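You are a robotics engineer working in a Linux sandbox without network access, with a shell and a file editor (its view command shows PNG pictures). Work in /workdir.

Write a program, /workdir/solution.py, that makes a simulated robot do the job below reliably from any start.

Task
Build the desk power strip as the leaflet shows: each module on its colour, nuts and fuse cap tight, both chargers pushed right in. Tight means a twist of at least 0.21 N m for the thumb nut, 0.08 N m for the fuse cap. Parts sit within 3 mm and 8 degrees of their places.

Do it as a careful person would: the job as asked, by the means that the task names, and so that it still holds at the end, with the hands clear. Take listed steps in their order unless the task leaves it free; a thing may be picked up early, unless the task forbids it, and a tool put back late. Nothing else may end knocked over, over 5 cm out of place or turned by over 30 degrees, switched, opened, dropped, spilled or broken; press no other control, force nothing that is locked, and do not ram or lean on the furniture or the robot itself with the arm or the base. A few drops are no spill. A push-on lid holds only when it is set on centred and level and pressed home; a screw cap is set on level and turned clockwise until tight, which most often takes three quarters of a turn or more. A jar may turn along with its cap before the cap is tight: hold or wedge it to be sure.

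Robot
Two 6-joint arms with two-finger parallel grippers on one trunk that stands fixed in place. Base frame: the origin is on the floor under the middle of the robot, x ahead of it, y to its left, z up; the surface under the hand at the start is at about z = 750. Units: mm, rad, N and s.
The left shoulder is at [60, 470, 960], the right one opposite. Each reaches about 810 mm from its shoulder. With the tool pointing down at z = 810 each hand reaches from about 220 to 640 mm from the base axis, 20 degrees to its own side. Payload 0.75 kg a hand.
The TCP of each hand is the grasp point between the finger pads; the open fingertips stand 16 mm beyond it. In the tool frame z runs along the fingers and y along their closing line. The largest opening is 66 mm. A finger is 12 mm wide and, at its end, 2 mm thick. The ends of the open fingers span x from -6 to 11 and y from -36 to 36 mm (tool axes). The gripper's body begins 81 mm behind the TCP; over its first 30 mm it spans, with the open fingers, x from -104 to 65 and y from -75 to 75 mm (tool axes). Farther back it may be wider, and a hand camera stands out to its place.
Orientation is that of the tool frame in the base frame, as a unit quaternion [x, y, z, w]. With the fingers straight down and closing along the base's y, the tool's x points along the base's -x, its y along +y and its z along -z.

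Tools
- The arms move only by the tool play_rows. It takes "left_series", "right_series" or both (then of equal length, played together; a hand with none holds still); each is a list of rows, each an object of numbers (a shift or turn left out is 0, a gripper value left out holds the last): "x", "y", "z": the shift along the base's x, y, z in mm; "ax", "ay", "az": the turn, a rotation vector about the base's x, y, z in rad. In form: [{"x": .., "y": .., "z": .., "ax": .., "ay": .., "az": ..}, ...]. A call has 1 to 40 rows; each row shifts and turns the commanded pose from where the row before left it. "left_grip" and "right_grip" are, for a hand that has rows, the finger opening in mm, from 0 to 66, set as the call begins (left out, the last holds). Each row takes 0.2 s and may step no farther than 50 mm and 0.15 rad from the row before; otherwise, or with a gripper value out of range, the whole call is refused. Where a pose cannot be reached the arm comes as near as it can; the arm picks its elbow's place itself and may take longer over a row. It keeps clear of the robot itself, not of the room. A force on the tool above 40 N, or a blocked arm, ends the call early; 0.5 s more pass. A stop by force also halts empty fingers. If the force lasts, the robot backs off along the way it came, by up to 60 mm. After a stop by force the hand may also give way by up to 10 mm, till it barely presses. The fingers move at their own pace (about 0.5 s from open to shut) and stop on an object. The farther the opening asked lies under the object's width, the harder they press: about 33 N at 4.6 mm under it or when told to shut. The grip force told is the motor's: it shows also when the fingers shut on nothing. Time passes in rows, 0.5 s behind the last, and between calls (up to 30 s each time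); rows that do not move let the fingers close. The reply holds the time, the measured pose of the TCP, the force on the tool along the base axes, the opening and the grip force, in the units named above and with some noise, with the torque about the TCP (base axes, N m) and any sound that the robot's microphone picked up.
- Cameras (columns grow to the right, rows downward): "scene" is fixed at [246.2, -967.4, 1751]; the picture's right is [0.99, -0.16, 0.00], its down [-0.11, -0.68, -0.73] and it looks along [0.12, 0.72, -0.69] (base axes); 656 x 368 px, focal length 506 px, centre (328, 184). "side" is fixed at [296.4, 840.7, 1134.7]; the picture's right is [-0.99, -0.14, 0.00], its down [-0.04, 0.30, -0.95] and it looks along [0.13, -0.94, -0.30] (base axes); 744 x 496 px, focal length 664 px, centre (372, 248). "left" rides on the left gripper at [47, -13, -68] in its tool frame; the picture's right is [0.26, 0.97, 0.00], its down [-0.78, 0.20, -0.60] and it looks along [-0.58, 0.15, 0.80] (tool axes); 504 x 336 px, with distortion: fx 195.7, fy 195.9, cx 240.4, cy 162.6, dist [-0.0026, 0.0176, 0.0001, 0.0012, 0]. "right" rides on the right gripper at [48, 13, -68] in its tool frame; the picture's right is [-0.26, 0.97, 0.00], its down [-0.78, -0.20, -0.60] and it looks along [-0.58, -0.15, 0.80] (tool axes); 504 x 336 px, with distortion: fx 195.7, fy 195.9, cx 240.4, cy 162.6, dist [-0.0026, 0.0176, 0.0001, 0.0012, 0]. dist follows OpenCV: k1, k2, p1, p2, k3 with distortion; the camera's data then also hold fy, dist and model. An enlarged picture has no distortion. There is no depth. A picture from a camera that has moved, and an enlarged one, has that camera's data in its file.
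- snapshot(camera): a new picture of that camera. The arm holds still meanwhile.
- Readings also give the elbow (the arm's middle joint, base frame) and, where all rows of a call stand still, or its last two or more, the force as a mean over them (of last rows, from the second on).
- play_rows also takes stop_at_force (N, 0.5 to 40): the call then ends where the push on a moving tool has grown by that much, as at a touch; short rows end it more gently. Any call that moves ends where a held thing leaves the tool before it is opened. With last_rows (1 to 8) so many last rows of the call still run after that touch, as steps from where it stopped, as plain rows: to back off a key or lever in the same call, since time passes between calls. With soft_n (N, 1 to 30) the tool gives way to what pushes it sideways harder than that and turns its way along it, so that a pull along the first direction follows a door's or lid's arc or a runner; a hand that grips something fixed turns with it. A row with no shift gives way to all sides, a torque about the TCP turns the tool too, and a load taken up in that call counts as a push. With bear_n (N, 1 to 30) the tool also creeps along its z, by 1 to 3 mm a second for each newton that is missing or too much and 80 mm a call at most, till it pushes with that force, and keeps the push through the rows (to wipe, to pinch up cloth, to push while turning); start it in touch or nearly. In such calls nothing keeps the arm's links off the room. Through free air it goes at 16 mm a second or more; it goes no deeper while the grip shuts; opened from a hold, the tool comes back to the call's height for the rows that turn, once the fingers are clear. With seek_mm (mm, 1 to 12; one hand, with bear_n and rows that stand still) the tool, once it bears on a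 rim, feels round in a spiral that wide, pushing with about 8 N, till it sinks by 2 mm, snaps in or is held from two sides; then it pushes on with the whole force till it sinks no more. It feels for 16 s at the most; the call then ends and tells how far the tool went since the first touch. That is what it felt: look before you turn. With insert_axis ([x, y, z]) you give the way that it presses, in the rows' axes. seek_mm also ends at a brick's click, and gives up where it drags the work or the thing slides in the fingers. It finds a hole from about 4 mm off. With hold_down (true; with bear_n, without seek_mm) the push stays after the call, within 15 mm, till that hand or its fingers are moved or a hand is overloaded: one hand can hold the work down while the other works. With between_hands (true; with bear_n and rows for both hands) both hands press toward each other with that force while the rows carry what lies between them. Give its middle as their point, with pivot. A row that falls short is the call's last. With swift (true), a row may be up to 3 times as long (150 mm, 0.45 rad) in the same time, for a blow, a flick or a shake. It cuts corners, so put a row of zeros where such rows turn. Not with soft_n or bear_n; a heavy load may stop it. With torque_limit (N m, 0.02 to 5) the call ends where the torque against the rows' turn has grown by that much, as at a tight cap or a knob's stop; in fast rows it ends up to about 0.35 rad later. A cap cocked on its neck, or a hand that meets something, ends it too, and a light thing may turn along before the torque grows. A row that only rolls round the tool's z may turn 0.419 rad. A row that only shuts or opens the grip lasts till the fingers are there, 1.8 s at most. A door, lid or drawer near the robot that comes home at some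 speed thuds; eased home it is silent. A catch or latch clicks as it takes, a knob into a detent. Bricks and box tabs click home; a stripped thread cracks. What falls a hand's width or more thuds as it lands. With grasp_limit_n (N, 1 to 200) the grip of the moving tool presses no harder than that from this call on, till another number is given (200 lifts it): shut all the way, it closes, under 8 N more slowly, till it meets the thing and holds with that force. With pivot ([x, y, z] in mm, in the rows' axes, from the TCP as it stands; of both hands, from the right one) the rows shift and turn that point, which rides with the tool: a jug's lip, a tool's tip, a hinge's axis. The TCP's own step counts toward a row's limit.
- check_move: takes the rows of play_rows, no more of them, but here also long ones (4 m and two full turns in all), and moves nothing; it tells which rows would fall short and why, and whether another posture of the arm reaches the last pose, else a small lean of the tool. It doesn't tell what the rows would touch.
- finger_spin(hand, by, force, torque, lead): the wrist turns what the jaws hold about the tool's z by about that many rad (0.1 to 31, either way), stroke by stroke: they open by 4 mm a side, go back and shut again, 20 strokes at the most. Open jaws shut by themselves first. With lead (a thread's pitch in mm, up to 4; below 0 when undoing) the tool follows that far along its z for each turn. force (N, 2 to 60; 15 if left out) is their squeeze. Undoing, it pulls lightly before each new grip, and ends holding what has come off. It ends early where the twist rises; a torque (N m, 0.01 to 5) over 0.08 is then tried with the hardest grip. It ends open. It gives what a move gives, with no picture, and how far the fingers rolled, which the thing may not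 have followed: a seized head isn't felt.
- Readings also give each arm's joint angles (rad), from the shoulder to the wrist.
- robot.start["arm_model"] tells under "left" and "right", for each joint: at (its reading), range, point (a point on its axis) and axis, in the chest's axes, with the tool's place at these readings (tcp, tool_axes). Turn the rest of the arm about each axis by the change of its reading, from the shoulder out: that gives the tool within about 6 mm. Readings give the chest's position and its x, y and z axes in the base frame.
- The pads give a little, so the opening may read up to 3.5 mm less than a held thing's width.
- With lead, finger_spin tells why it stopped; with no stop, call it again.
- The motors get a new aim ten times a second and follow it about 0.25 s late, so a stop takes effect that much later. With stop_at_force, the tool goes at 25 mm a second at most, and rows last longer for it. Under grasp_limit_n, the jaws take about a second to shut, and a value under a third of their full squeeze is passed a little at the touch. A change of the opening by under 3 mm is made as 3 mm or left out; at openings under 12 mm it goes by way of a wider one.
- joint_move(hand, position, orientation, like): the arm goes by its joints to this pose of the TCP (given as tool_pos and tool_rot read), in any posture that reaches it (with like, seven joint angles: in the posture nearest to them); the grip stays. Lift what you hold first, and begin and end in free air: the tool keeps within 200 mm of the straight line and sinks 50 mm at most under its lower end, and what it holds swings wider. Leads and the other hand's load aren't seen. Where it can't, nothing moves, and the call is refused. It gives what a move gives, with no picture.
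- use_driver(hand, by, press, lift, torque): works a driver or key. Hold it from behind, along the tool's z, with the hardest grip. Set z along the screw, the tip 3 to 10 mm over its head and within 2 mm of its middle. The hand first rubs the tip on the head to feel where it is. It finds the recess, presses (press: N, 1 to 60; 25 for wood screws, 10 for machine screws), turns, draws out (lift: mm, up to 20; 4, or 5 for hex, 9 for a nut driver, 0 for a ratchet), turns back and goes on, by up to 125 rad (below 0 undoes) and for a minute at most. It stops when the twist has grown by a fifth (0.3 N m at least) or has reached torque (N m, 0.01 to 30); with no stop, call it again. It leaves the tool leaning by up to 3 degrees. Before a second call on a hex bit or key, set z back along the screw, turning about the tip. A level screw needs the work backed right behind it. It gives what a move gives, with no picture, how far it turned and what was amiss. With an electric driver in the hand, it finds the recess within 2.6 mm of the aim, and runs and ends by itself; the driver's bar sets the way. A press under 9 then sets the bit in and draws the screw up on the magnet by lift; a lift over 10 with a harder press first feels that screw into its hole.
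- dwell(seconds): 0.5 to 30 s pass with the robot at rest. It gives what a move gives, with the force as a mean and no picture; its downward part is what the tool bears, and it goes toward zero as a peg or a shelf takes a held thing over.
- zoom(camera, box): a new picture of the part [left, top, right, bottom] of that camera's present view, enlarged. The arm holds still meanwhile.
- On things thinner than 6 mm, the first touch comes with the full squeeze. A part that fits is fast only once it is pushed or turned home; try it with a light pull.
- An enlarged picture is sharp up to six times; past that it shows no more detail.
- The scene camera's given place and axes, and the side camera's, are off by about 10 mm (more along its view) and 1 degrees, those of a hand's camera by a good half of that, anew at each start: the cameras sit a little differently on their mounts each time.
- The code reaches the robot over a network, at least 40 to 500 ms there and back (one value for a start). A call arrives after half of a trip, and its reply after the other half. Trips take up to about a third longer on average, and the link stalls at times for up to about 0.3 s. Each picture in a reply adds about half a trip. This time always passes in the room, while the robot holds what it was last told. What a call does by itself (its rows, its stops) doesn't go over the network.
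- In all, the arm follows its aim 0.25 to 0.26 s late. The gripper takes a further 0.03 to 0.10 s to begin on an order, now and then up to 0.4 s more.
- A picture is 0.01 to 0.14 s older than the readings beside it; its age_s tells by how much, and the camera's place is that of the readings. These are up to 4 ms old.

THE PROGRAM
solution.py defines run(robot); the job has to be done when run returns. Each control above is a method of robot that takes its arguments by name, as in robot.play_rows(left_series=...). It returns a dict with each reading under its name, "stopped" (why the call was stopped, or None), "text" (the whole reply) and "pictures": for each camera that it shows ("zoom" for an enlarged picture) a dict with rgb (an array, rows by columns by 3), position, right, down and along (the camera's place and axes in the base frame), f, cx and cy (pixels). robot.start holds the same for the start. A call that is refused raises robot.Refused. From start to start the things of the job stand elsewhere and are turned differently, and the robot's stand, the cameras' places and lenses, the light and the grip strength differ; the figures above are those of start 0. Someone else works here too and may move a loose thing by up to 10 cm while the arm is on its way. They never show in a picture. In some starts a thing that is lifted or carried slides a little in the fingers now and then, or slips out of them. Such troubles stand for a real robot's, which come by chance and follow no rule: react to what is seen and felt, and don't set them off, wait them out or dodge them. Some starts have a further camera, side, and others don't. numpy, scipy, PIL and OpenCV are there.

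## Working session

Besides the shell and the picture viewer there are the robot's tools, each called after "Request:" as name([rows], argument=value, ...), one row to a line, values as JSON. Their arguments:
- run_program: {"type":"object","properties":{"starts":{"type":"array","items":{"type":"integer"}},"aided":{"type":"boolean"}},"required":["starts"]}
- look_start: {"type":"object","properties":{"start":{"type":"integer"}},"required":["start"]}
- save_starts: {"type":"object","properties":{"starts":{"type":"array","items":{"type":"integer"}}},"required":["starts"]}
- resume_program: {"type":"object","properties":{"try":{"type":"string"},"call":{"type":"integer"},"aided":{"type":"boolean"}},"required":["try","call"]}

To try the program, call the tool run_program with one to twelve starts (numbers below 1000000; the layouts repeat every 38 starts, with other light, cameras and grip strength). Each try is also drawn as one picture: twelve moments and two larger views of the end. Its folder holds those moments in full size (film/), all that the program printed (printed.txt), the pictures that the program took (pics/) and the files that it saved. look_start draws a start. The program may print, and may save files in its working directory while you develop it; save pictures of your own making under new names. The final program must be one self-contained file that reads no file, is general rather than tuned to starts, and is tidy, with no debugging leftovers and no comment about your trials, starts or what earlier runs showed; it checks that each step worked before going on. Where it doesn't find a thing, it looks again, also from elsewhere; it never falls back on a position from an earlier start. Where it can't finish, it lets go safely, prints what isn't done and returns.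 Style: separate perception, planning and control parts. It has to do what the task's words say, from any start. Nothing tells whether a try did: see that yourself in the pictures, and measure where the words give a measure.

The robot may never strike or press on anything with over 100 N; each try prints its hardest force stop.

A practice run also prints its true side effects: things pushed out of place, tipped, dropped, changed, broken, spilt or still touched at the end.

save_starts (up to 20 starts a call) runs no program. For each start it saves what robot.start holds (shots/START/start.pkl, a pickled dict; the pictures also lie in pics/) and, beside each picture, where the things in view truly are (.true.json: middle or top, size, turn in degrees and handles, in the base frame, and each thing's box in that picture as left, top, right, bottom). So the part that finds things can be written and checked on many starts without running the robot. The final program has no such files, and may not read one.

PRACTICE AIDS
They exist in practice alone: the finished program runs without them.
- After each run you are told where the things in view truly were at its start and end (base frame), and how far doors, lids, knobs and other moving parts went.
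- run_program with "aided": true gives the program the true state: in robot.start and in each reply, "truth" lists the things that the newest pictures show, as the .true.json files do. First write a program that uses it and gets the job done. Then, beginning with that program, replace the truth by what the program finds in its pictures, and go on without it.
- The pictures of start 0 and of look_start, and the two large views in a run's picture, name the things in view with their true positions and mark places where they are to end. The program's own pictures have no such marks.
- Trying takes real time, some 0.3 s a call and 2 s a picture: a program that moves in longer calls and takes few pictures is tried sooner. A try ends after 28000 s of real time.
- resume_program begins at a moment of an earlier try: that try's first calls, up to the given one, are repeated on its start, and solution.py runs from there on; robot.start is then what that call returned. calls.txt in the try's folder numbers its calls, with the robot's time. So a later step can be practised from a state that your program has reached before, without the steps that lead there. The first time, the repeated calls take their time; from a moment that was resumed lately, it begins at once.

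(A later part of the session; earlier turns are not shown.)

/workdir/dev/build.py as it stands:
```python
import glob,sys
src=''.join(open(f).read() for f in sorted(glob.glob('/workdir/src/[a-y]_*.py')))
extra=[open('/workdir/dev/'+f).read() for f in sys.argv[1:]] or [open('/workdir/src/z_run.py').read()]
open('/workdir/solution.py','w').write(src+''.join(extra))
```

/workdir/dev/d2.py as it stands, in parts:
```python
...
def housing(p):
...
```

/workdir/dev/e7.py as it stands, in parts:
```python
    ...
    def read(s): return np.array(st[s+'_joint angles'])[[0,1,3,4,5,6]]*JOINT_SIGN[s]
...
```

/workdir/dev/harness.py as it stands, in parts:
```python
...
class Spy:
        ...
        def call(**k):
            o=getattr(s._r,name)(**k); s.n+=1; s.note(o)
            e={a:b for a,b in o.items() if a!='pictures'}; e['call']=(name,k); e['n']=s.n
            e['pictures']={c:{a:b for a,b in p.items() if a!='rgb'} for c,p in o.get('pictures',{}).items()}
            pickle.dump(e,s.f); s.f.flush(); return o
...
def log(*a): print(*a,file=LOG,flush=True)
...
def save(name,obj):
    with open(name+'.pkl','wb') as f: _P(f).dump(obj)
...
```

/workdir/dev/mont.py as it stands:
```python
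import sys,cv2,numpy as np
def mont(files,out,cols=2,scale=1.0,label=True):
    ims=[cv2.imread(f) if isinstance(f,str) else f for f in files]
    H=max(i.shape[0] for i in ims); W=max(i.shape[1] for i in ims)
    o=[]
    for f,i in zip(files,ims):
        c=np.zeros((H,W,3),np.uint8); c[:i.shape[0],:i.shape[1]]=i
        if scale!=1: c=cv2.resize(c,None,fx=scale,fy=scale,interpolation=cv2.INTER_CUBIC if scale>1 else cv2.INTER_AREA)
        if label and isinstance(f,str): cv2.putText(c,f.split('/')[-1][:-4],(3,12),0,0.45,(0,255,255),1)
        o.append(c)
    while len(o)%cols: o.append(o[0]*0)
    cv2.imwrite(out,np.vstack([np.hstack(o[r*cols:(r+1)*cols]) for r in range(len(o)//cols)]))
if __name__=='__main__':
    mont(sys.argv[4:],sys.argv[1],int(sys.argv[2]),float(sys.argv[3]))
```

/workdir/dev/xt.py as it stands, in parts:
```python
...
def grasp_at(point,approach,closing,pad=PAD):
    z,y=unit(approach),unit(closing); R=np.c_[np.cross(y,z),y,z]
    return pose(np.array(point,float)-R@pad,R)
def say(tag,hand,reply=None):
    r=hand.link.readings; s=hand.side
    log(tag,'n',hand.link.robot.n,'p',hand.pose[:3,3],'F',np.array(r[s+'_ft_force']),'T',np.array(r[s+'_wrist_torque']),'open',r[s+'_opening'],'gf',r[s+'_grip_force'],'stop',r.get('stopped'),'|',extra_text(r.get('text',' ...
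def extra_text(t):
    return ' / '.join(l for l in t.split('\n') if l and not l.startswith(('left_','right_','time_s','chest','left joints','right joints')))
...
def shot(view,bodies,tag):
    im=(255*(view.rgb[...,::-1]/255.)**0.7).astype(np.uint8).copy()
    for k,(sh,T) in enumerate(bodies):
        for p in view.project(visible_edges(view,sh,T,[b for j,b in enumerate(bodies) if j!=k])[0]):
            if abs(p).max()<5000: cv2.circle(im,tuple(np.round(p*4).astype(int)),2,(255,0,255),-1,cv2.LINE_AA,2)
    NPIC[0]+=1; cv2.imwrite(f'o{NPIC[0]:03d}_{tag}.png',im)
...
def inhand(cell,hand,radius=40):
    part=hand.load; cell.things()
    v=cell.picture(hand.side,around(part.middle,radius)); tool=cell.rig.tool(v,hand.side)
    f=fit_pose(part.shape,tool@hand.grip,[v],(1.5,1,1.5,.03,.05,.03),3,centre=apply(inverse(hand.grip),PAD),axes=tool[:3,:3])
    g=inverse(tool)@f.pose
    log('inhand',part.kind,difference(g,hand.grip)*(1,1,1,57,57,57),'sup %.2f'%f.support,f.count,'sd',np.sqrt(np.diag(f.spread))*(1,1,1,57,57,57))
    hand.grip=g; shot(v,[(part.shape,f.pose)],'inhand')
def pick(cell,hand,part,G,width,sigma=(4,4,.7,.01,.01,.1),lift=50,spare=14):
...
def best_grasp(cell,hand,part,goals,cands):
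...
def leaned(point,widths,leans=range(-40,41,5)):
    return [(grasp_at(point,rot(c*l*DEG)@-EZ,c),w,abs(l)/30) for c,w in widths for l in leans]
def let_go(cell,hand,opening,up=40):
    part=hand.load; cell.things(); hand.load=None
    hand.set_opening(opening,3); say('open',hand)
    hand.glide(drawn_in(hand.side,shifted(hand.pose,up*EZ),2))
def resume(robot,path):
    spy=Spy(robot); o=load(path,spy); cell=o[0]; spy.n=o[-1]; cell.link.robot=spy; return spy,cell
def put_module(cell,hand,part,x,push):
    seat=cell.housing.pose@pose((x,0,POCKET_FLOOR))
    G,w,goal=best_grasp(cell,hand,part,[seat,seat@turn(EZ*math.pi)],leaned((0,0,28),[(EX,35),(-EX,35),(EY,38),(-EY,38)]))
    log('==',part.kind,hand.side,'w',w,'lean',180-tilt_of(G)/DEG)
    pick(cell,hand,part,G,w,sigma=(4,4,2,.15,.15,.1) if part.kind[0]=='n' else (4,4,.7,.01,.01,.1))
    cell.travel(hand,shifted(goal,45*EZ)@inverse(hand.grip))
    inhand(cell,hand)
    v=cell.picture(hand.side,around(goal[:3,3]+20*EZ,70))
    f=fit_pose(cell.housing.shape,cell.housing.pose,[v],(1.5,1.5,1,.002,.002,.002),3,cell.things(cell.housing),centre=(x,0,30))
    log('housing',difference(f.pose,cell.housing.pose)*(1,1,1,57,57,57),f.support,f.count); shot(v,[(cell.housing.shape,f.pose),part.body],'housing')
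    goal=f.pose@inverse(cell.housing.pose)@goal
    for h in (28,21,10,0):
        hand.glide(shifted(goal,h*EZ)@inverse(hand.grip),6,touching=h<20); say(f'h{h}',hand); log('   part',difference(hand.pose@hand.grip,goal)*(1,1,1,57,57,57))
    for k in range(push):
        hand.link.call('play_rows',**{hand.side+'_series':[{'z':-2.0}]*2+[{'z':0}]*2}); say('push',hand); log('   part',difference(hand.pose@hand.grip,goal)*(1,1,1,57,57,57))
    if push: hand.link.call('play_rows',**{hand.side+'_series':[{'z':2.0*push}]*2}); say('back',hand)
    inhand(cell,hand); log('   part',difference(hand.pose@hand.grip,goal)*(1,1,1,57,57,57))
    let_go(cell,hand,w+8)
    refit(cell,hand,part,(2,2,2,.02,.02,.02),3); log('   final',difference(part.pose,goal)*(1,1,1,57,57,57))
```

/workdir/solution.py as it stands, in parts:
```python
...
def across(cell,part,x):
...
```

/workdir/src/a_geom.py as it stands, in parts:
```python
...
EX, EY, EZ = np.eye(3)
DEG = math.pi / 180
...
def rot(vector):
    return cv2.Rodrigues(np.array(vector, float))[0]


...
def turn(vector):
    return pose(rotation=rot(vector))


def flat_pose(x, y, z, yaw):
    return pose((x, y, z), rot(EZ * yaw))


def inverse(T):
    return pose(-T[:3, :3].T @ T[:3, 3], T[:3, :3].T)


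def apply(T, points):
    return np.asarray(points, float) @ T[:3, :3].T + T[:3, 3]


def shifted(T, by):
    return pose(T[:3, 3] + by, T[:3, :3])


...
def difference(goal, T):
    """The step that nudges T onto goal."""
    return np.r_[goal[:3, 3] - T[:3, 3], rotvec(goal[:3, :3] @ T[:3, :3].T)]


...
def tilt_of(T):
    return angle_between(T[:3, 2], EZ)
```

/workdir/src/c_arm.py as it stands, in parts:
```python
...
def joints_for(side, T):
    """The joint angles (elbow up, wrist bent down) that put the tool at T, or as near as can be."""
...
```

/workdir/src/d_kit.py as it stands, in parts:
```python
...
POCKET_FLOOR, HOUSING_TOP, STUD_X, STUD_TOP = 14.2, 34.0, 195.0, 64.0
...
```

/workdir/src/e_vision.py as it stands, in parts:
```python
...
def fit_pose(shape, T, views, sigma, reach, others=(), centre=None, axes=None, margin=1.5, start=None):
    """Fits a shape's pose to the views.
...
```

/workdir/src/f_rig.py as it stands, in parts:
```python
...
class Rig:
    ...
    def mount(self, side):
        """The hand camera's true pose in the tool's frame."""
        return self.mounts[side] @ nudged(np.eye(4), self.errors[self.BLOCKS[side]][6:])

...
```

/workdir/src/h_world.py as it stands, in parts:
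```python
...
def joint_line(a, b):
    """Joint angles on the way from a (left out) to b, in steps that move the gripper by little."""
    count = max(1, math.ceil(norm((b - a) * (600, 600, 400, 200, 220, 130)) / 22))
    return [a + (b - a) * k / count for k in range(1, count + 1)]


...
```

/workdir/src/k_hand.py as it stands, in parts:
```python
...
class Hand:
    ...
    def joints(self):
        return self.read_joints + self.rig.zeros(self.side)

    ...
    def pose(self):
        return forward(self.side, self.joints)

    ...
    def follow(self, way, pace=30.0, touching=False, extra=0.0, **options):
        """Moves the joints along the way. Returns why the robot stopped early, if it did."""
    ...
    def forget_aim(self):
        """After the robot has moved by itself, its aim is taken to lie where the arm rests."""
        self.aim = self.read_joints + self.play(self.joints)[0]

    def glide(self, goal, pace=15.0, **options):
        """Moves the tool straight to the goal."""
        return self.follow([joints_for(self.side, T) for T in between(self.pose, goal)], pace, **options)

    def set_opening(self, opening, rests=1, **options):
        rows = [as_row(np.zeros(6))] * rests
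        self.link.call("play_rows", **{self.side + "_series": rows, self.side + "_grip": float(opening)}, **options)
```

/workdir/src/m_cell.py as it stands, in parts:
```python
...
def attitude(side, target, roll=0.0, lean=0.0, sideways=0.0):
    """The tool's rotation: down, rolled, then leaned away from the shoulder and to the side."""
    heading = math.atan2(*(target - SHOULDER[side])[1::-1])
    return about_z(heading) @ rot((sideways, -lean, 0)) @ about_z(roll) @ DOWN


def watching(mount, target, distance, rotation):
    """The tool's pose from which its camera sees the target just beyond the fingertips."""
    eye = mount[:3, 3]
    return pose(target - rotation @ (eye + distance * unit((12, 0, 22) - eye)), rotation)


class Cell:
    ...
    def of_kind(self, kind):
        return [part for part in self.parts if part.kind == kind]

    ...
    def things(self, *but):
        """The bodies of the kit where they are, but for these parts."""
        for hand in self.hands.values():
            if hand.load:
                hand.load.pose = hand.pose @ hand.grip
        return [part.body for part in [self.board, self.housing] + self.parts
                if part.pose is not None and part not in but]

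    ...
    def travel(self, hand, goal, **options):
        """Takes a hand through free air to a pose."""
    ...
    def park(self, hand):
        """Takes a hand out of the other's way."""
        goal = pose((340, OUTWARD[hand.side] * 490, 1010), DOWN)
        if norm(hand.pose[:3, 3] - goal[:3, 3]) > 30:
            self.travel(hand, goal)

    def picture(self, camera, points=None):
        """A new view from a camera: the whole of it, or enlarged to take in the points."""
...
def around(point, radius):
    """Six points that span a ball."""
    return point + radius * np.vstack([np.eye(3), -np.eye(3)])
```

```bash
cd /workdir; python3 - <<'E'
s=open('dev/x3.py').read()
open('dev/xt.py','a').write(s[:s.index('def run')].replace(",sigma=(4,4,2,.15,.15,.1) if part.kind[0]=='n' else (4,4,.7,.01,.01,.1)",""))
E
cat > dev/x3.py <<'E'
def run(robot):
    spy,cell=resume(robot,'/workdir/runs/019_start12/s.pkl')
    L,R=cell.hands['left'],cell.hands['right']
    part=L.load; L.load=None; part.pose=flat_pose(431+6,536-3,750,4*DEG)
    try:
        across(cell,part,140)
        cover=cell.of_kind('cover')[0]
        save('s0',(cell,spy.n))
        G,w,goal=best_grasp(cell,L,cover,[cell.housing.pose@pose((0,0,45))],leaned((-112,0,6.5),[(EX,19),(-EX,19)]))
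        log('lean',180-tilt_of(G)/DEG,G[:3,:3].round(2).tolist())
        pick(cell,L,cover,G,w,lift=75)
        for c in('side','scene'): shot(cell.picture(c,around(cover.middle,240)),cell.things(cell.board),c)
        cell.travel(L,shifted(goal,35*EZ)@inverse(L.grip)); say('over',L); inhand(cell,L,120)
        stud=apply(cell.housing.pose,(195,0,60))
        cell.travel(R,watching(cell.rig.mount('right'),stud,150,attitude('right',stud,0,10*DEG)))
        shot(cell.picture('right',around(stud,90)),cell.things(cell.board),'obs')
        for c in('side','scene'): shot(cell.picture(c,around(cover.middle,240)),cell.things(cell.board),c)
    except Trouble as e: log('TROUBLE',e)
    save('s',(cell,spy.n))
E
python3 dev/build.py harness.py xt.py x3.py; tail -1 runs/019_start12/calls.txt
```

```text
169 278.3 s play_rows
```

Request:
resume_program(try="019_start12", call=169)

```text
start 12: the program ran to its end; ended at 356 s after 36 calls; force stops 0; side effects: none; picture: runs/020_start12/film.png
truly, at the start (base frame, mm): strip housing middle [444.0, 45.0, 788.0], turned -91.0 degrees; fuse module middle [436.0, 319.0, 780.0], turned -45.0 degrees; switch module middle [256.0, -2.0, 774.0], turned -40.0 degrees; socket module middle [493.0, 408.0, 773.0], turned 141.0 degrees; socket module middle [248.0, 130.0, 773.0], turned 123.0 degrees; charging module middle [526.0, 305.0, 773.0], turned 43.0 degrees; network module middle [419.0, 448.0, 772.0], turned -20.0 degrees; cover frame middle [538.0, 39.0, 762.0], turned -91.0 degrees; fuse middle [412.0, -228.0, 772.0], turned -91.0 degrees; thumb nut middle [263.0, 203.0, 764.0], turned 120.0 degrees; phone charger middle [497.0, -230.0, 785.0], turned -91.0 degrees; thumb nut middle [384.0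, -24.0, 764.0], turned -91.0 degrees; phone charger middle [495.0, -305.0, 785.0], turned -91.0 degrees; fuse cap middle [409.0, -320.0, 769.0], turned 129.0 degrees; green parts board middle [408.0, 42.0, 761.0], turned -91.0 degrees
truly, at the end (base frame, mm): strip housing middle [444.0, 45.0, 788.0], turned -91.0 degrees; fuse module middle [448.0, 181.0, 794.0], turned -91.0 degrees; switch module middle [446.0, 125.0, 788.0], turned -92.0 degrees; socket module middle [444.0, 69.0, 787.0], turned 89.0 degrees; socket module middle [443.0, 13.0, 787.0], turned 89.0 degrees; charging module middle [442.0, -43.0, 787.0], turned 88.0 degrees; network module middle [441.0, -99.0, 787.0], turned -91.0 degrees; cover frame middle [539.0, 39.0, 762.0], turned -91.0 degrees; fuse middle [412.0, -228.0, 772.0], turned -91.0 degrees; thumb nut middle [264.0, 203.0, 764.0], turned 120.0 degrees; phone charger middle [497.0, -230.0, 785.0], turned -91.0 degrees; thumb nut middle [384.0, -24.0, 764.0], turned -91.0 degrees; phone charger middle [495.0, -305.0, 785.0], turned -91.0 degrees; fuse cap middle [412.0, -317.0, 769.0], turned 59.0 degrees; cloth middle [521.0, -685.0, 752.0], its own corners [[391.0, -490.0, 751.0], [440.0, -504.0, 751.0], [745.0, -710.0, 751.0], [731.0, -628.0, 751.0]], 54% lying open
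```

```bash
cd /workdir/runs/020_start12; cut -c1-150 dev.txt | grep -v "^above\|^open\|^at\|^lifted\|^h[0-9]" | tail -12; ls *.pkl
```

```text
inhand network module [ 0.04 -1.75 -0.85  2.05 -0.23  0.2 ] sup 0.77 232 sd [0.12 0.13 0.15 0.21 0.24 0.21]
inhand network module [ 0.05 -0.01 -0.06 -0.05 -0.04 -0.03] sup 0.77 227 sd [0.13 0.12 0.15 0.24 0.21 0.21]
housing [ 0.69 -0.76  0.74 -0.01 -0.03  0.01] 0.8397909837833654 331
   part [-0.74  0.16 27.77 -0.1   0.09 -0.05]
   part [-0.67  0.07 21.06 -0.1   0.08 -0.08]
   part [ 0.41 -0.01 10.59  0.34  0.03 -0.01]
   part [ 0.51 -0.49  0.68  0.33  0.02 -0.16]
inhand network module [ 1.96 -0.54 -0.95  1.19  2.27  0.12] sup 0.57 231 sd [0.13 0.12 0.16 0.32 0.26 0.25]
   part [-1.35 -0.61  1.54 -0.78  2.36 -0.21]
fit network module moved [-2.78 -0.18  1.91  0.47  3.41  0.18] sup 0.69 263
   final [-4.13 -0.79  3.44 -0.32  5.77  0.01]
TROUBLE no grasp
log.pkl
s.pkl
s0.pkl
```

```bash
cd /workdir; cat > dev/x3.py <<'E'
def run(robot):
    spy,cell=resume(robot,'/workdir/runs/020_start12/s0.pkl')
    L,R=cell.hands['left'],cell.hands['right']
    cell.of_kind('network module')[0].pose=cell.housing.pose@pose((140,0,POCKET_FLOOR))
    try:
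        cover=cell.of_kind('cover')[0]
        G,w,goal=best_grasp(cell,L,cover,[cell.housing.pose@pose((0,0,64))],leaned((-112,0,7.5),[(EX,19),(-EX,19)]))
        goal=cell.housing.pose@pose((0,0,45))
        log('lean',180-tilt_of(G)/DEG,G[:3,:3].round(2).tolist())
        pick(cell,L,cover,G,w,lift=75)
        for c in('side','scene'): shot(cell.picture(c,around(cover.middle,240)),cell.things(cell.board),c)
        cell.travel(L,shifted(goal,35*EZ)@inverse(L.grip)); say('over',L); inhand(cell,L,120)
        stud=apply(cell.housing.pose,(195,0,60))
        cell.travel(R,watching(cell.rig.mount('right'),stud,150,attitude('right',stud,0,10*DEG)))
        shot(cell.picture('right',around(stud,90)),cell.things(cell.board),'obs')
        for c in('side','scene'): shot(cell.picture(c,around(cover.middle,240)),cell.things(cell.board),c)
    except Trouble as e: log('TROUBLE',e)
    save('s',(cell,spy.n))
E
python3 dev/build.py harness.py xt.py x3.py; tail -1 runs/020_start12/calls.txt
```

```text
205 355.9 s play_rows
```

Request:
resume_program(try="020_start12", call=205)

```text
start 12: the program ran to its end; ended at 378 s after 16 calls; force stops 0; side effects: pr frame is still touched; picture: runs/021_start12/film.png
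truly, at the start (base frame, mm): strip housing middle [444.0, 45.0, 788.0], turned -91.0 degrees; fuse module middle [436.0, 319.0, 780.0], turned -45.0 degrees; switch module middle [256.0, -2.0, 774.0], turned -40.0 degrees; socket module middle [493.0, 408.0, 773.0], turned 141.0 degrees; socket module middle [248.0, 130.0, 773.0], turned 123.0 degrees; charging module middle [526.0, 305.0, 773.0], turned 43.0 degrees; network module middle [419.0, 448.0, 772.0], turned -20.0 degrees; cover frame middle [538.0, 39.0, 762.0], turned -91.0 degrees; fuse middle [412.0, -228.0, 772.0], turned -91.0 degrees; thumb nut middle [263.0, 203.0, 764.0], turned 120.0 degrees; phone charger middle [497.0, -230.0, 785.0], turned -91.0 degrees; thumb nut middle [384.0, -24.0, 764.0], turned -91.0 degrees; phone charger middle [495.0, -305.0, 785.0], turned -91.0 degrees; fuse cap middle [409.0, -320.0, 769.0], turned 129.0 degrees; green parts board middle [408.0, 42.0, 761.0], turned -91.0 degrees
truly, at the end (base frame, mm): strip housing middle [444.0, 45.0, 788.0], turned -91.0 degrees; fuse module middle [448.0, 181.0, 794.0], turned -91.0 degrees; switch module middle [446.0, 125.0, 788.0], turned -92.0 degrees; socket module middle [444.0, 69.0, 787.0], turned 89.0 degrees; socket module middle [443.0, 13.0, 787.0], turned 89.0 degrees; charging module middle [442.0, -43.0, 787.0], turned 88.0 degrees; network module middle [441.0, -99.0, 787.0], turned -91.0 degrees; cover frame middle [442.0, 43.0, 843.0], turned -91.0 degrees; fuse middle [412.0, -228.0, 772.0], turned -91.0 degrees; thumb nut middle [264.0, 203.0, 764.0], turned 120.0 degrees; phone charger middle [497.0, -230.0, 785.0], turned -91.0 degrees; thumb nut middle [384.0, -24.0, 764.0], turned -91.0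 degrees; phone charger middle [495.0, -305.0, 785.0], turned -91.0 degrees; fuse cap middle [412.0, -317.0, 769.0], turned 59.0 degrees; green parts board middle [409.0, 42.0, 761.0], turned -91.0 degrees; leaflet middle [744.0, 99.0, 883.0], turned -88.0 degrees
```

```bash
cd /workdir/runs/021_start12; cut -c1-150 dev.txt; ls o0*; python3 ../../dev/mont.py ../../dev/m.png 3 0.8 o001* o002* o005* o006* o007* o008*
```

```text
lean 5.0 [[0.0, -1.0, 0.0], [-1.0, -0.0, 0.09], [-0.09, -0.0, -1.0]]
above n 207 p [545.1  149.11 820.51] F [-14.7  10.5   2. ] T [0.01 0.22 0.02] open 32.5 gf 0.0 stop None | 
fit cover moved [ 1.9  -0.5   0.8   0.06  0.17 -0.7 ] sup 0.83 327
at n 210 p [551.71 148.7  776.79] F [-10.3   8.5   3.5] T [0.3  0.21 0.  ] open 32.5 gf 0.1 stop None | 
  err [-0.96 -0.15 -1.14  0.27  0.16  0.03]
shut n 211 p [553.01 148.1  776.19] F [-13.5   8.4   4.2] T [-0.05 -0.36  0.02] open 18.2 gf 32.8 stop None | 
lifted n 212 p [552.57 148.14 845.21] F [ 2.4 -1.6 -8.2] T [ 0.01 -0.3   0.01] open 18.2 gf 32.5 stop None | 
inhand cover [-0.32 -0.4   0.05  0.08  0.65  0.04] sup 0.87 223 sd [0.11 0.15 0.12 0.1  0.25 0.06]
over n 216 p [455.87 153.1  858.41] F [ 1.1 -0.9  1.6] T [ 0.34  0.2  -0.01] open 18.2 gf 33.0 stop None | 
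inhand cover [-0.34  0.04  0.06 -0.12 -1.15 -0.02] sup 0.85 224 sd [0.11 0.16 0.12 0.11 0.28 0.07]
o001_fit.png
o002_inhand.png
o003_side.png
o004_scene.png
o005_inhand.png
o006_obs.png
o007_side.png
o008_scene.png
```

View /workdir/dev/m.png

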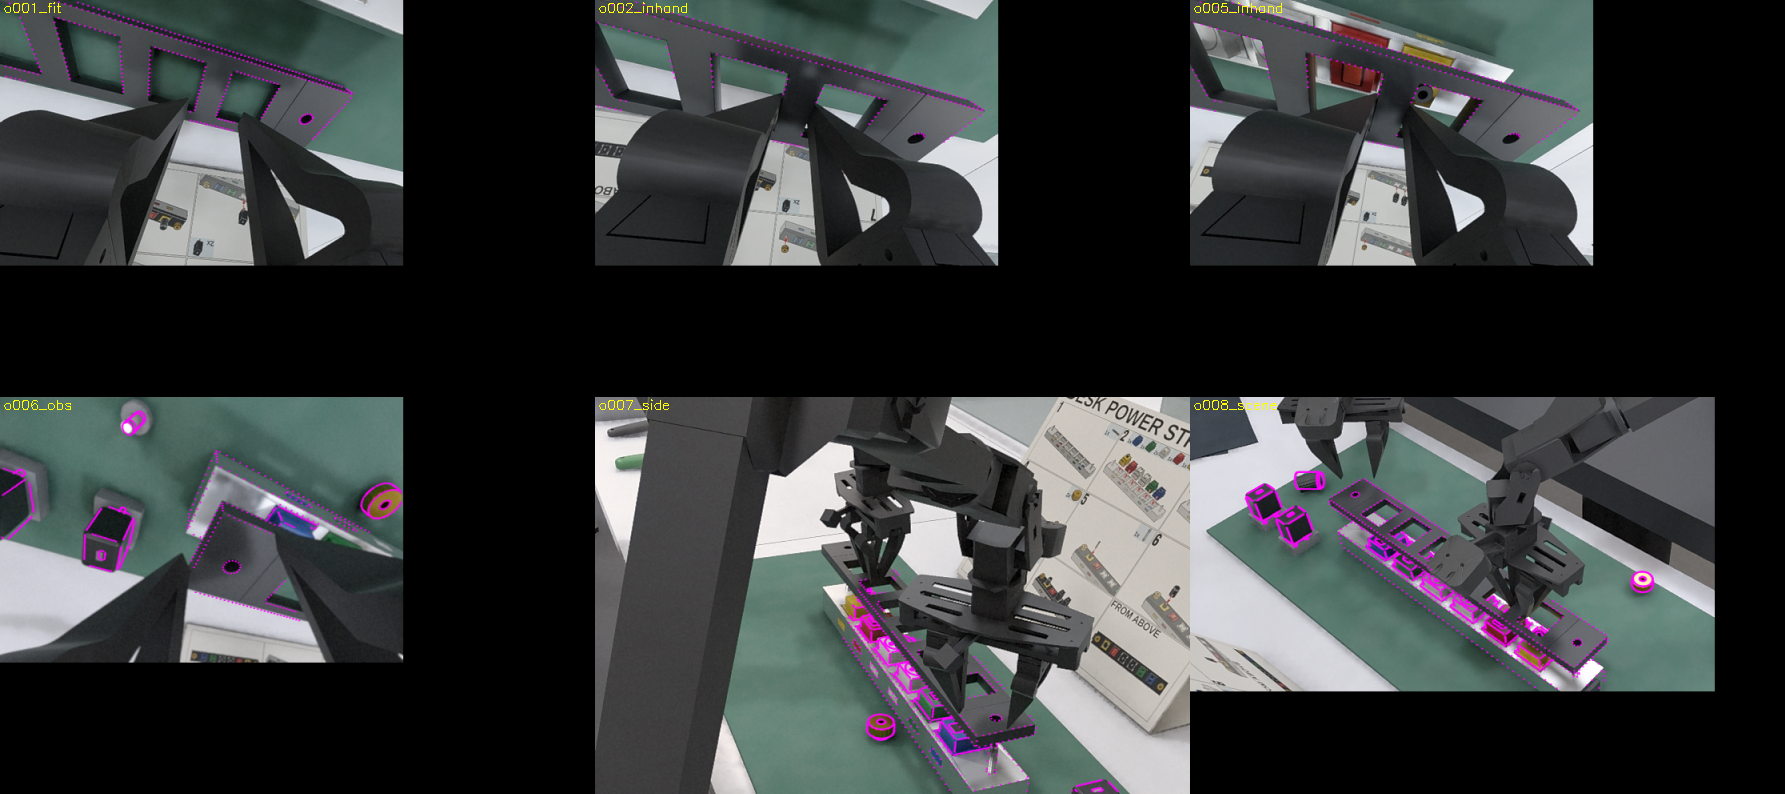

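```bash
cd /workdir; cat > dev/x3.py <<'E'
D57=(1,1,1,57,57,57)
def offset(cell,hand,watcher,x):
    cover=hand.load; cell.things()
    v=cell.picture(watcher.side,around(apply(cell.housing.pose,(x,0,50)),75 if watcher is not hand else 110)); cell.things()
    a=fit_pose(cover.shape,cover.pose,[v],(2,2,2,.01,.01,.01),3,cell.things(cover),centre=(x,0,6))
    b=fit_pose(cell.housing.shape,cell.housing.pose,[v],(1.5,1.5,1,.002,.002,.002),3,cell.things(cell.housing),centre=(x,0,34))
    shot(v,[(cover.shape,a.pose),(cell.housing.shape,b.pose)],'rel')
    p=apply(inverse(b.pose)@a.pose,(x,0,0))-(x,0,0); m=apply(inverse(cell.housing.pose)@cover.pose,(x,0,0))-(x,0,0)
    log('  ',watcher.side,x,'seen',p,'model',m,'sup %.2f %.2f'%(a.support,b.support),b.count)
    return p,m
def run(robot):
    spy,cell=resume(robot,'/workdir/runs/021_start12/s.pkl')
    L,R=cell.hands['left'],cell.hands['right']; cover=L.load; H=cell.housing.pose
    try:
        for h in (72,68,66,60,54,47):
            (pn,mn),(pf,mf)=offset(cell,L,L,-195),offset(cell,L,R,195)
            bn,bf=pn-mn,pf-mf
            goal=H@pose(-(bn+bf)/2*(1,1,0)+h*EZ,rot((0,0,-(bf[1]-bn[1])/390)))
            log('h',h,L.glide(goal@inverse(L.grip),5,touching=h<64)); say('',L)
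        offset(cell,L,L,-195),offset(cell,L,R,195)
        let_go(cell,L,25); cover.pose=H@pose(34*EZ)
        for hand,x in ((L,-195),(R,195)):
            v=cell.picture(hand.side,around(apply(H,(x,0,50)),100))
            a=fit_pose(cover.shape,cover.pose,[v],(2,2,4,.02,.02,.01),5,centre=(x,0,6)); log('rest',apply(inverse(H)@a.pose,(x,0,0)),a.support); shot(v,[(cover.shape,a.pose)],'rest')
        cell.park(R)
        save('s0',(cell,spy.n)); print(spy.n)
        nut=cell.of_kind('nut')[0]; top=H@pose((-195,0,64))
        G=grasp_at((0,0,10.5),-EZ,EY,(0,0,11))
        nut.pose=pose(nut.pose[:3,3]); top=pose(top[:3,3])
        pick(cell,L,nut,G,28)
        cell.travel(L,shifted(top,20*EZ)@inverse(L.grip)); inhand(cell,L,30)
        v=cell.picture('left',around(top[:3,3],60))
        f=fit_pose(cell.housing.shape,H,[v],(1.5,1.5,1,.002,.002,.002),3,cell.things(cell.housing),centre=(-195,0,50)); log('housing',difference(f.pose,H)*D57,f.support,f.count); shot(v,[(cell.housing.shape,f.pose)]+cell.things(cell.housing,cell.board),'stud')
        top=pose(apply(f.pose,(-195,0,64)))
        for h in (10,5,2): L.glide(shifted(top,h*EZ)@inverse(L.grip),5); log('   part',difference(L.pose@L.grip,top)*D57)
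        shot(cell.picture('left',around(top[:3,3],30)),[],'over')
        save('s1',(cell,spy.n,top,spy.n)); print(spy.n)
        for k in range(2):
            L.link.call('play_rows',left_series=[{'z':0}]*10,bear_n=4); say('bear',L); log('   part',difference(L.pose@L.grip,top)*D57)
        shot(cell.picture('left',around(top[:3,3],30)),[],'on')
        for k in range(2):
            L.link.call('finger_spin',hand='left',by=6.28,force=15,torque=0.1,lead=1.25); say('spin',L); log('   part',difference(L.pose@L.grip,top)*D57)
            for c in ('left','side'): shot(cell.picture(c,around(top[:3,3],40)),[],'spun')
    except Trouble as e: log('TROUBLE',e)
    save('s',(cell,spy.n))
E
python3 dev/build.py harness.py xt.py x3.py; tail -1 runs/021_start12/calls.txt
```

```text
221 377.5 s zoom
```

Request:
resume_program(try="021_start12", call=221)

```text
start 12: the program ran to its end; ended at 567 s after 49 calls; force stops 0; side effects: none; picture: runs/022_start12/film.png
truly, at the start (base frame, mm): strip housing middle [444.0, 45.0, 788.0], turned -91.0 degrees; fuse module middle [436.0, 319.0, 780.0], turned -45.0 degrees; switch module middle [256.0, -2.0, 774.0], turned -40.0 degrees; socket module middle [493.0, 408.0, 773.0], turned 141.0 degrees; socket module middle [248.0, 130.0, 773.0], turned 123.0 degrees; charging module middle [526.0, 305.0, 773.0], turned 43.0 degrees; network module middle [419.0, 448.0, 772.0], turned -20.0 degrees; cover frame middle [538.0, 39.0, 762.0], turned -91.0 degrees; fuse middle [412.0, -228.0, 772.0], turned -91.0 degrees; thumb nut middle [263.0, 203.0, 764.0], turned 120.0 degrees; phone charger middle [497.0, -230.0, 785.0], turned -91.0 degrees; thumb nut middle [384.0, -24.0, 764.0], turned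 -91.0 degrees; phone charger middle [495.0, -305.0, 785.0], turned -91.0 degrees; fuse cap middle [409.0, -320.0, 769.0], turned 129.0 degrees; green parts board middle [408.0, 42.0, 761.0], turned -91.0 degrees
truly, at the end (base frame, mm): strip housing middle [444.0, 45.0, 788.0], turned -91.0 degrees; fuse module middle [447.0, 181.0, 794.0], turned -91.0 degrees; switch module middle [446.0, 125.0, 788.0], turned -92.0 degrees; socket module middle [444.0, 69.0, 787.0], turned 89.0 degrees; socket module middle [443.0, 13.0, 787.0], turned 88.0 degrees; charging module middle [442.0, -43.0, 787.0], turned 89.0 degrees; network module middle [440.0, -99.0, 787.0], turned -91.0 degrees; cover frame middle [444.0, 41.0, 796.0], turned -91.0 degrees; fuse middle [412.0, -228.0, 772.0], turned -91.0 degrees; thumb nut middle [448.0, 236.0, 817.0], turned -119.0 degrees; phone charger middle [497.0, -230.0, 785.0], turned -91.0 degrees; thumb nut middle [384.0, -24.0, 764.0], turned -91.0 degrees; phone charger middle [495.0, -305.0, 785.0], turned -91.0 degrees; fuse cap middle [412.0, -317.0, 769.0], turned 59.0 degrees; green parts board middle [409.0, 42.0, 761.0], turned -91.0 degrees; leaflet middle [744.0, 99.0, 883.0], turned -88.0 degrees
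246
261
```

```bash
cd /workdir/runs/022_start12; cut -c1-420 dev.txt | grep -v "^above\|^lifted"; ls o0* | tr '\n' ' '; tail -12 calls.txt; python3 ../../dev/mont.py ../../dev/m.png 4 0.75 o007* o008* o016* o020* o021* o022* o023* o024*
```

```text
   left -195 seen [-1.96 -1.51 81.69] model [-1.82 -0.57 82.23] sup 0.88 0.85 152
   right 195 seen [-2.2  -1.05 80.87] model [-1.82 -0.08 80.99] sup 0.77 0.93 112
h 72 None
 n 224 p [458.   150.21 846.39] F [-7.   5.8  0.7] T [ 0.31  0.   -0.06] open 18.2 gf 32.5 stop None | 
   left -195 seen [ 1.07  1.69 70.95] model [ 1.27  2.67 71.5 ] sup 0.90 0.84 133
   right 195 seen [ 0.35 -0.69 70.73] model [ 1.27  0.35 71.56] sup 0.85 0.91 111
h 68 None
 n 227 p [456.93 151.22 842.7 ] F [ 1.3 -2.4  2.3] T [ 0.4   0.19 -0.03] open 18.2 gf 33.2 stop None | 
   left -195 seen [ 0.4  -0.32 66.84] model [ 0.23  0.58 67.06] sup 0.89 0.83 132
   right 195 seen [-0.69  1.44 66.59] model [ 0.22  2.28 67.69] sup 0.86 0.93 112
h 66 None
 n 230 p [456.04 152.4  840.12] F [-9.8  8.9  0.1] T [ 0.04 -0.29 -0.02] open 18.2 gf 32.9 stop None | 
   left -195 seen [-0.68 -1.7  64.82] model [-0.84 -0.8  65.36] sup 0.89 0.83 134
   right 195 seen [-1.65  0.27 62.09] model [-0.85  1.14 63.37] sup 0.85 0.92 115
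h 60 None
 n 233 p [458.35 150.83 836.68] F [0.4 0.  2.5] T [0.35 0.26 0.08] open 18.2 gf 32.6 stop None | 
   left -195 seen [ 0.9   1.19 61.14] model [ 0.68  2.16 61.66] sup 0.90 0.84 127
   right 195 seen [-0.11  1.62 59.64] model [ 0.68  2.37 61.35] sup 0.86 0.92 112
h 54 None
 n 236 p [458.29 150.85 831.5 ] F [ 1.7 -0.8  3.7] T [0.35 0.3  0.05] open 18.2 gf 33.3 stop None | 
   left -195 seen [ 0.85  1.21 55.56] model [ 0.76  2.   56.26] sup 0.89 0.83 123
   right 195 seen [ 0.02  1.65 54.67] model [ 0.76  2.38 56.32] sup 0.88 0.90 112
h 47 None
 n 239 p [457.73 150.27 824.21] F [ 1.4 -1.2  3.2] T [0.42 0.23 0.14] open 18.2 gf 32.7 stop None | 
   left -195 seen [ 1.58  1.25 47.55] model [ 1.12  1.85 48.51] sup 0.87 0.87 99
   right 195 seen [ 0.62 -0.74 48.26] model [ 1.12  0.46 49.52] sup 0.80 0.87 121
open n 242 p [456.73 150.36 823.9 ] F [ 0.3 -0.5  0.1] T [0.33 0.19 0.01] open 25.2 gf 0.0 stop None | 
rest [-194.22    0.62   35.04] 0.6564052276188638
rest [195.47   0.27  33.86] 0.8826694590893435
fit nut moved [ 1.88  0.62  1.1   0.17 -0.71 -0.01] sup 0.85 140
at n 251 p [269.79 201.47 778.37] F [ 1.9 -2.3  4.1] T [0.21 0.22 0.07] open 42.4 gf 0.1 stop None | 
  err [-0.06  0.28  0.08 -0.02 -0.15  0.07]
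shut n 252 p [269.64 201.45 778.26] F [ 2.7 -3.1  8.2] T [ 0.28  0.13 -0.07] open 25.0 gf 33.1 stop None | 
inhand nut [-1.02 -0.18  0.05  0.14 -0.45  0.03] sup 0.82 94 sd [0.2  0.17 0.26 0.53 0.45 1.7 ]
inhand nut [-0.1   0.07  0.2  -0.14  0.   -0.01] sup 0.82 93 sd [0.19 0.19 0.25 0.49 0.4  1.7 ]
housing [ 0.38 -0.4  -0.2  -0.03 -0.01 -0.  ] 0.8096329366521465 97
   part [-0.72  0.66  8.38  0.19  0.19  0.06]
   part [-0.09  0.57  4.67  0.19  0.19  0.07]
   part [ 0.15 -0.12  0.83 -0.14 -0.05 -0.14]
bear n 262 p [453.84 234.12 831.89] F [ 0.  -0.7  6.1] T [-0.06 -0.34 -0.06] open 25.0 gf 32.5 stop None | 
   part [-0.29  0.02 -9.38 -0.12 -0.06 -0.22]
bear n 263 p [453.84 234.12 831.99] F [ 0.  -0.6  7. ] T [0.2  0.18 0.01] open 25.0 gf 33.5 stop None | 
   part [-0.29  0.02 -9.28 -0.12 -0.06 -0.22]
spin n 265 p [455.01 236.23 820.76] F [-0.6  0.4  1.1] T [-0.07  0.02  0.07] open 65.8 gf 0.1 stop None | fingers rolled: 3.875 / strokes: 7
   part [ -1.95   2.81 -20.45   2.98  -2.95 168.95]
spin n 268 p [456.95 236.31 818.81] F [0.2 0.1 1.3] T [ 0.05 -0.1  -0.03] open 66.0 gf 0.0 stop the twist at the wrist rose to the torque asked for | fingers rolled: 0.14 / strokes: 2 / stopped: the twist at the wrist rose to the torque asked for
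   part [  1.39   1.82 -22.47   0.62   2.67 -92.86]
o001_rel.png o002_rel.png o003_rel.png o004_rel.png o005_rel.png o006_rel.png o007_rel.png o008_rel.png o009_rel.png o010_rel.png o011_rel.png o012_rel.png o013_rel.png o014_rel.png o015_rest.png o016_rest.png o017_fit.png o018_inhand.png o019_inhand.png o020_stud.png o021_over.png o022_on.png o023_spun.png o024_spun.png o025_spun.png o026_spun.png 259 418.0 s play_rows
260 419.0 s play_rows
261 419.3 s zoom
262 422.3 s play_rows
263 425.1 s play_rows
264 425.4 s zoom
265 506.3 s finger_spin
266 506.6 s zoom
267 507.1 s zoom
268 566.2 s finger_spin
269 566.5 s zoom
270 567.0 s zoom
```

View /workdir/dev/m.png

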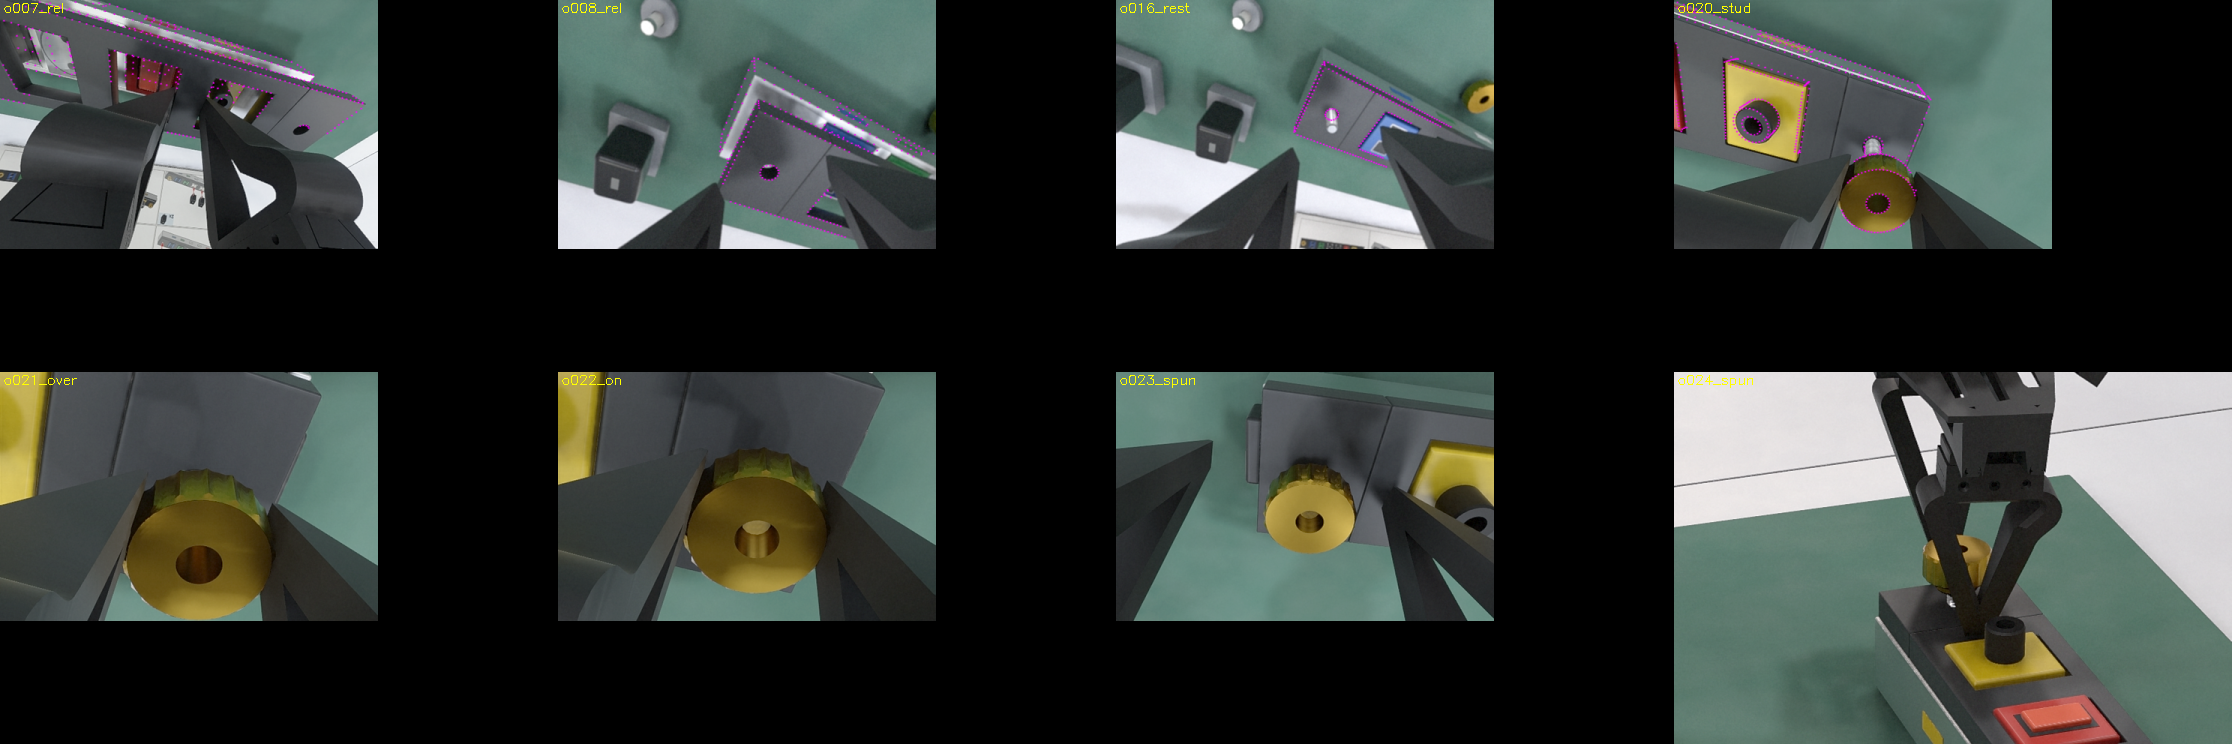

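```bash
cd /workdir; cat >> dev/xt.py <<'E'
D57=(1,1,1,57,57,57)
def nutfit(cell,hand,nut):
    v=cell.picture(hand.side,around(nut.middle,30))
    f=fit_pose(nut.shape,nut.pose,[v],(1,1,1.5,.01,.01,.01),3,cell.things(nut,cell.board)); nut.pose=pose(f.pose[:3,3]); shot(v,[nut.body],'nut')
    log('   nut',apply(inverse(cell.housing.pose),nut.pose[:3,3]),'sup %.2f'%f.support,'tool in nut',hand.pose[:3,3]-nut.pose[:3,3])
def rolled(T,a,pitch=0): return shifted(T@turn(EZ*a),-EZ*a*pitch/2/math.pi)
def arc(side,T,a,pitch=0): return [joints_for(side,rolled(T,s,pitch)) for s in np.linspace(0,a,int(abs(a)/0.1)+2)[1:]]
E
cat > dev/x3.py <<'E'
def run(robot):
    spy,cell=resume(robot,'/workdir/runs/022_start12/s1.pkl'); spy.n=264
    L,R=cell.hands['left'],cell.hands['right']; nut=L.load
    cell.link.readings.update({k:v for k,v in robot.start.items() if k!='pictures'})
    L.link.call('play_rows',left_series=[{'z':0}]); L.forget_aim(); cell.things(); L.load=None
    G=grasp_at((0,0,10.5),-EZ,EY,(0,0,11))
    try:
        for k in range(9):
            L.set_opening(38,2); nutfit(cell,L,nut)
            T=nut.pose@G; T=T@turn(EZ*(-2.6-joints_for('left',T)[5]))
            way=joint_line(L.joints,joints_for('left',T)); L.follow(way); L.glide(T); log('  err',difference(T,L.pose)*D57)
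            L.set_opening(0,2); say('shut',L); q=L.joints[5]
            stop=L.follow(arc('left',T,5.2,1.25),touching=True,torque_limit=0.12); say('turned %.2f'%(L.joints[5]-q),L)
            if stop: break
        save('s0',(cell,spy.n)); print(spy.n)
        q=L.joints[5]
        for k in range(25):
            L.link.call('play_rows',left_series=[{'az':-0.02}]); r=L.link.readings
            log('step',k,'q6 %.3f'%(L.joints[5]-q),r['left_wrist_torque'],r['left_opening'],extra_text(r['text']))
        L.set_opening(38,2); nutfit(cell,L,nut)
    except Trouble as e: log('TROUBLE',e)
    save('s',(cell,spy.n))
E
python3 dev/build.py harness.py xt.py x3.py
```

```text
(no output)
```

Request:
resume_program(try="022_start12", call=264)

```text
start 12: the program ran to its end; ended at 723 s after 98 calls; force stops 0; side effects: none; picture: runs/023_start12/film.png
truly, at the start (base frame, mm): strip housing middle [444.0, 45.0, 788.0], turned -91.0 degrees; fuse module middle [436.0, 319.0, 780.0], turned -45.0 degrees; switch module middle [256.0, -2.0, 774.0], turned -40.0 degrees; socket module middle [493.0, 408.0, 773.0], turned 141.0 degrees; socket module middle [248.0, 130.0, 773.0], turned 123.0 degrees; charging module middle [526.0, 305.0, 773.0], turned 43.0 degrees; network module middle [419.0, 448.0, 772.0], turned -20.0 degrees; cover frame middle [538.0, 39.0, 762.0], turned -91.0 degrees; fuse middle [412.0, -228.0, 772.0], turned -91.0 degrees; thumb nut middle [263.0, 203.0, 764.0], turned 120.0 degrees; phone charger middle [497.0, -230.0, 785.0], turned -91.0 degrees; thumb nut middle [384.0, -24.0, 764.0], turned -91.0 degrees; phone charger middle [495.0, -305.0, 785.0], turned -91.0 degrees; fuse cap middle [409.0, -320.0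, 769.0], turned 129.0 degrees; green parts board middle [408.0, 42.0, 761.0], turned -91.0 degrees
truly, at the end (base frame, mm): strip housing middle [438.0, 45.0, 788.0], turned -90.0 degrees; fuse module middle [438.0, 181.0, 794.0], turned -90.0 degrees; switch module middle [438.0, 125.0, 788.0], turned -90.0 degrees; socket module middle [438.0, 69.0, 787.0], turned 90.0 degrees; socket module middle [438.0, 13.0, 787.0], turned 90.0 degrees; charging module middle [439.0, -43.0, 787.0], turned 90.0 degrees; network module middle [439.0, -99.0, 787.0], turned -90.0 degrees; cover frame middle [438.0, 41.0, 796.0], turned -90.0 degrees; fuse middle [412.0, -228.0, 772.0], turned -91.0 degrees; thumb nut middle [437.0, 236.0, 810.0], turned 173.0 degrees; phone charger middle [497.0, -230.0, 785.0], turned -91.0 degrees; thumb nut middle [384.0, -24.0, 764.0], turned -91.0 degrees; phone charger middle [495.0, -305.0, 785.0], turned -91.0 degrees; fuse cap middle [412.0, -316.0, 769.0], turned 59.0 degrees; green parts board middle [409.0, 42.0, 761.0], turned -91.0 degrees; leaflet middle [744.0, 99.0, 883.0], turned -88.0 degrees
335
```

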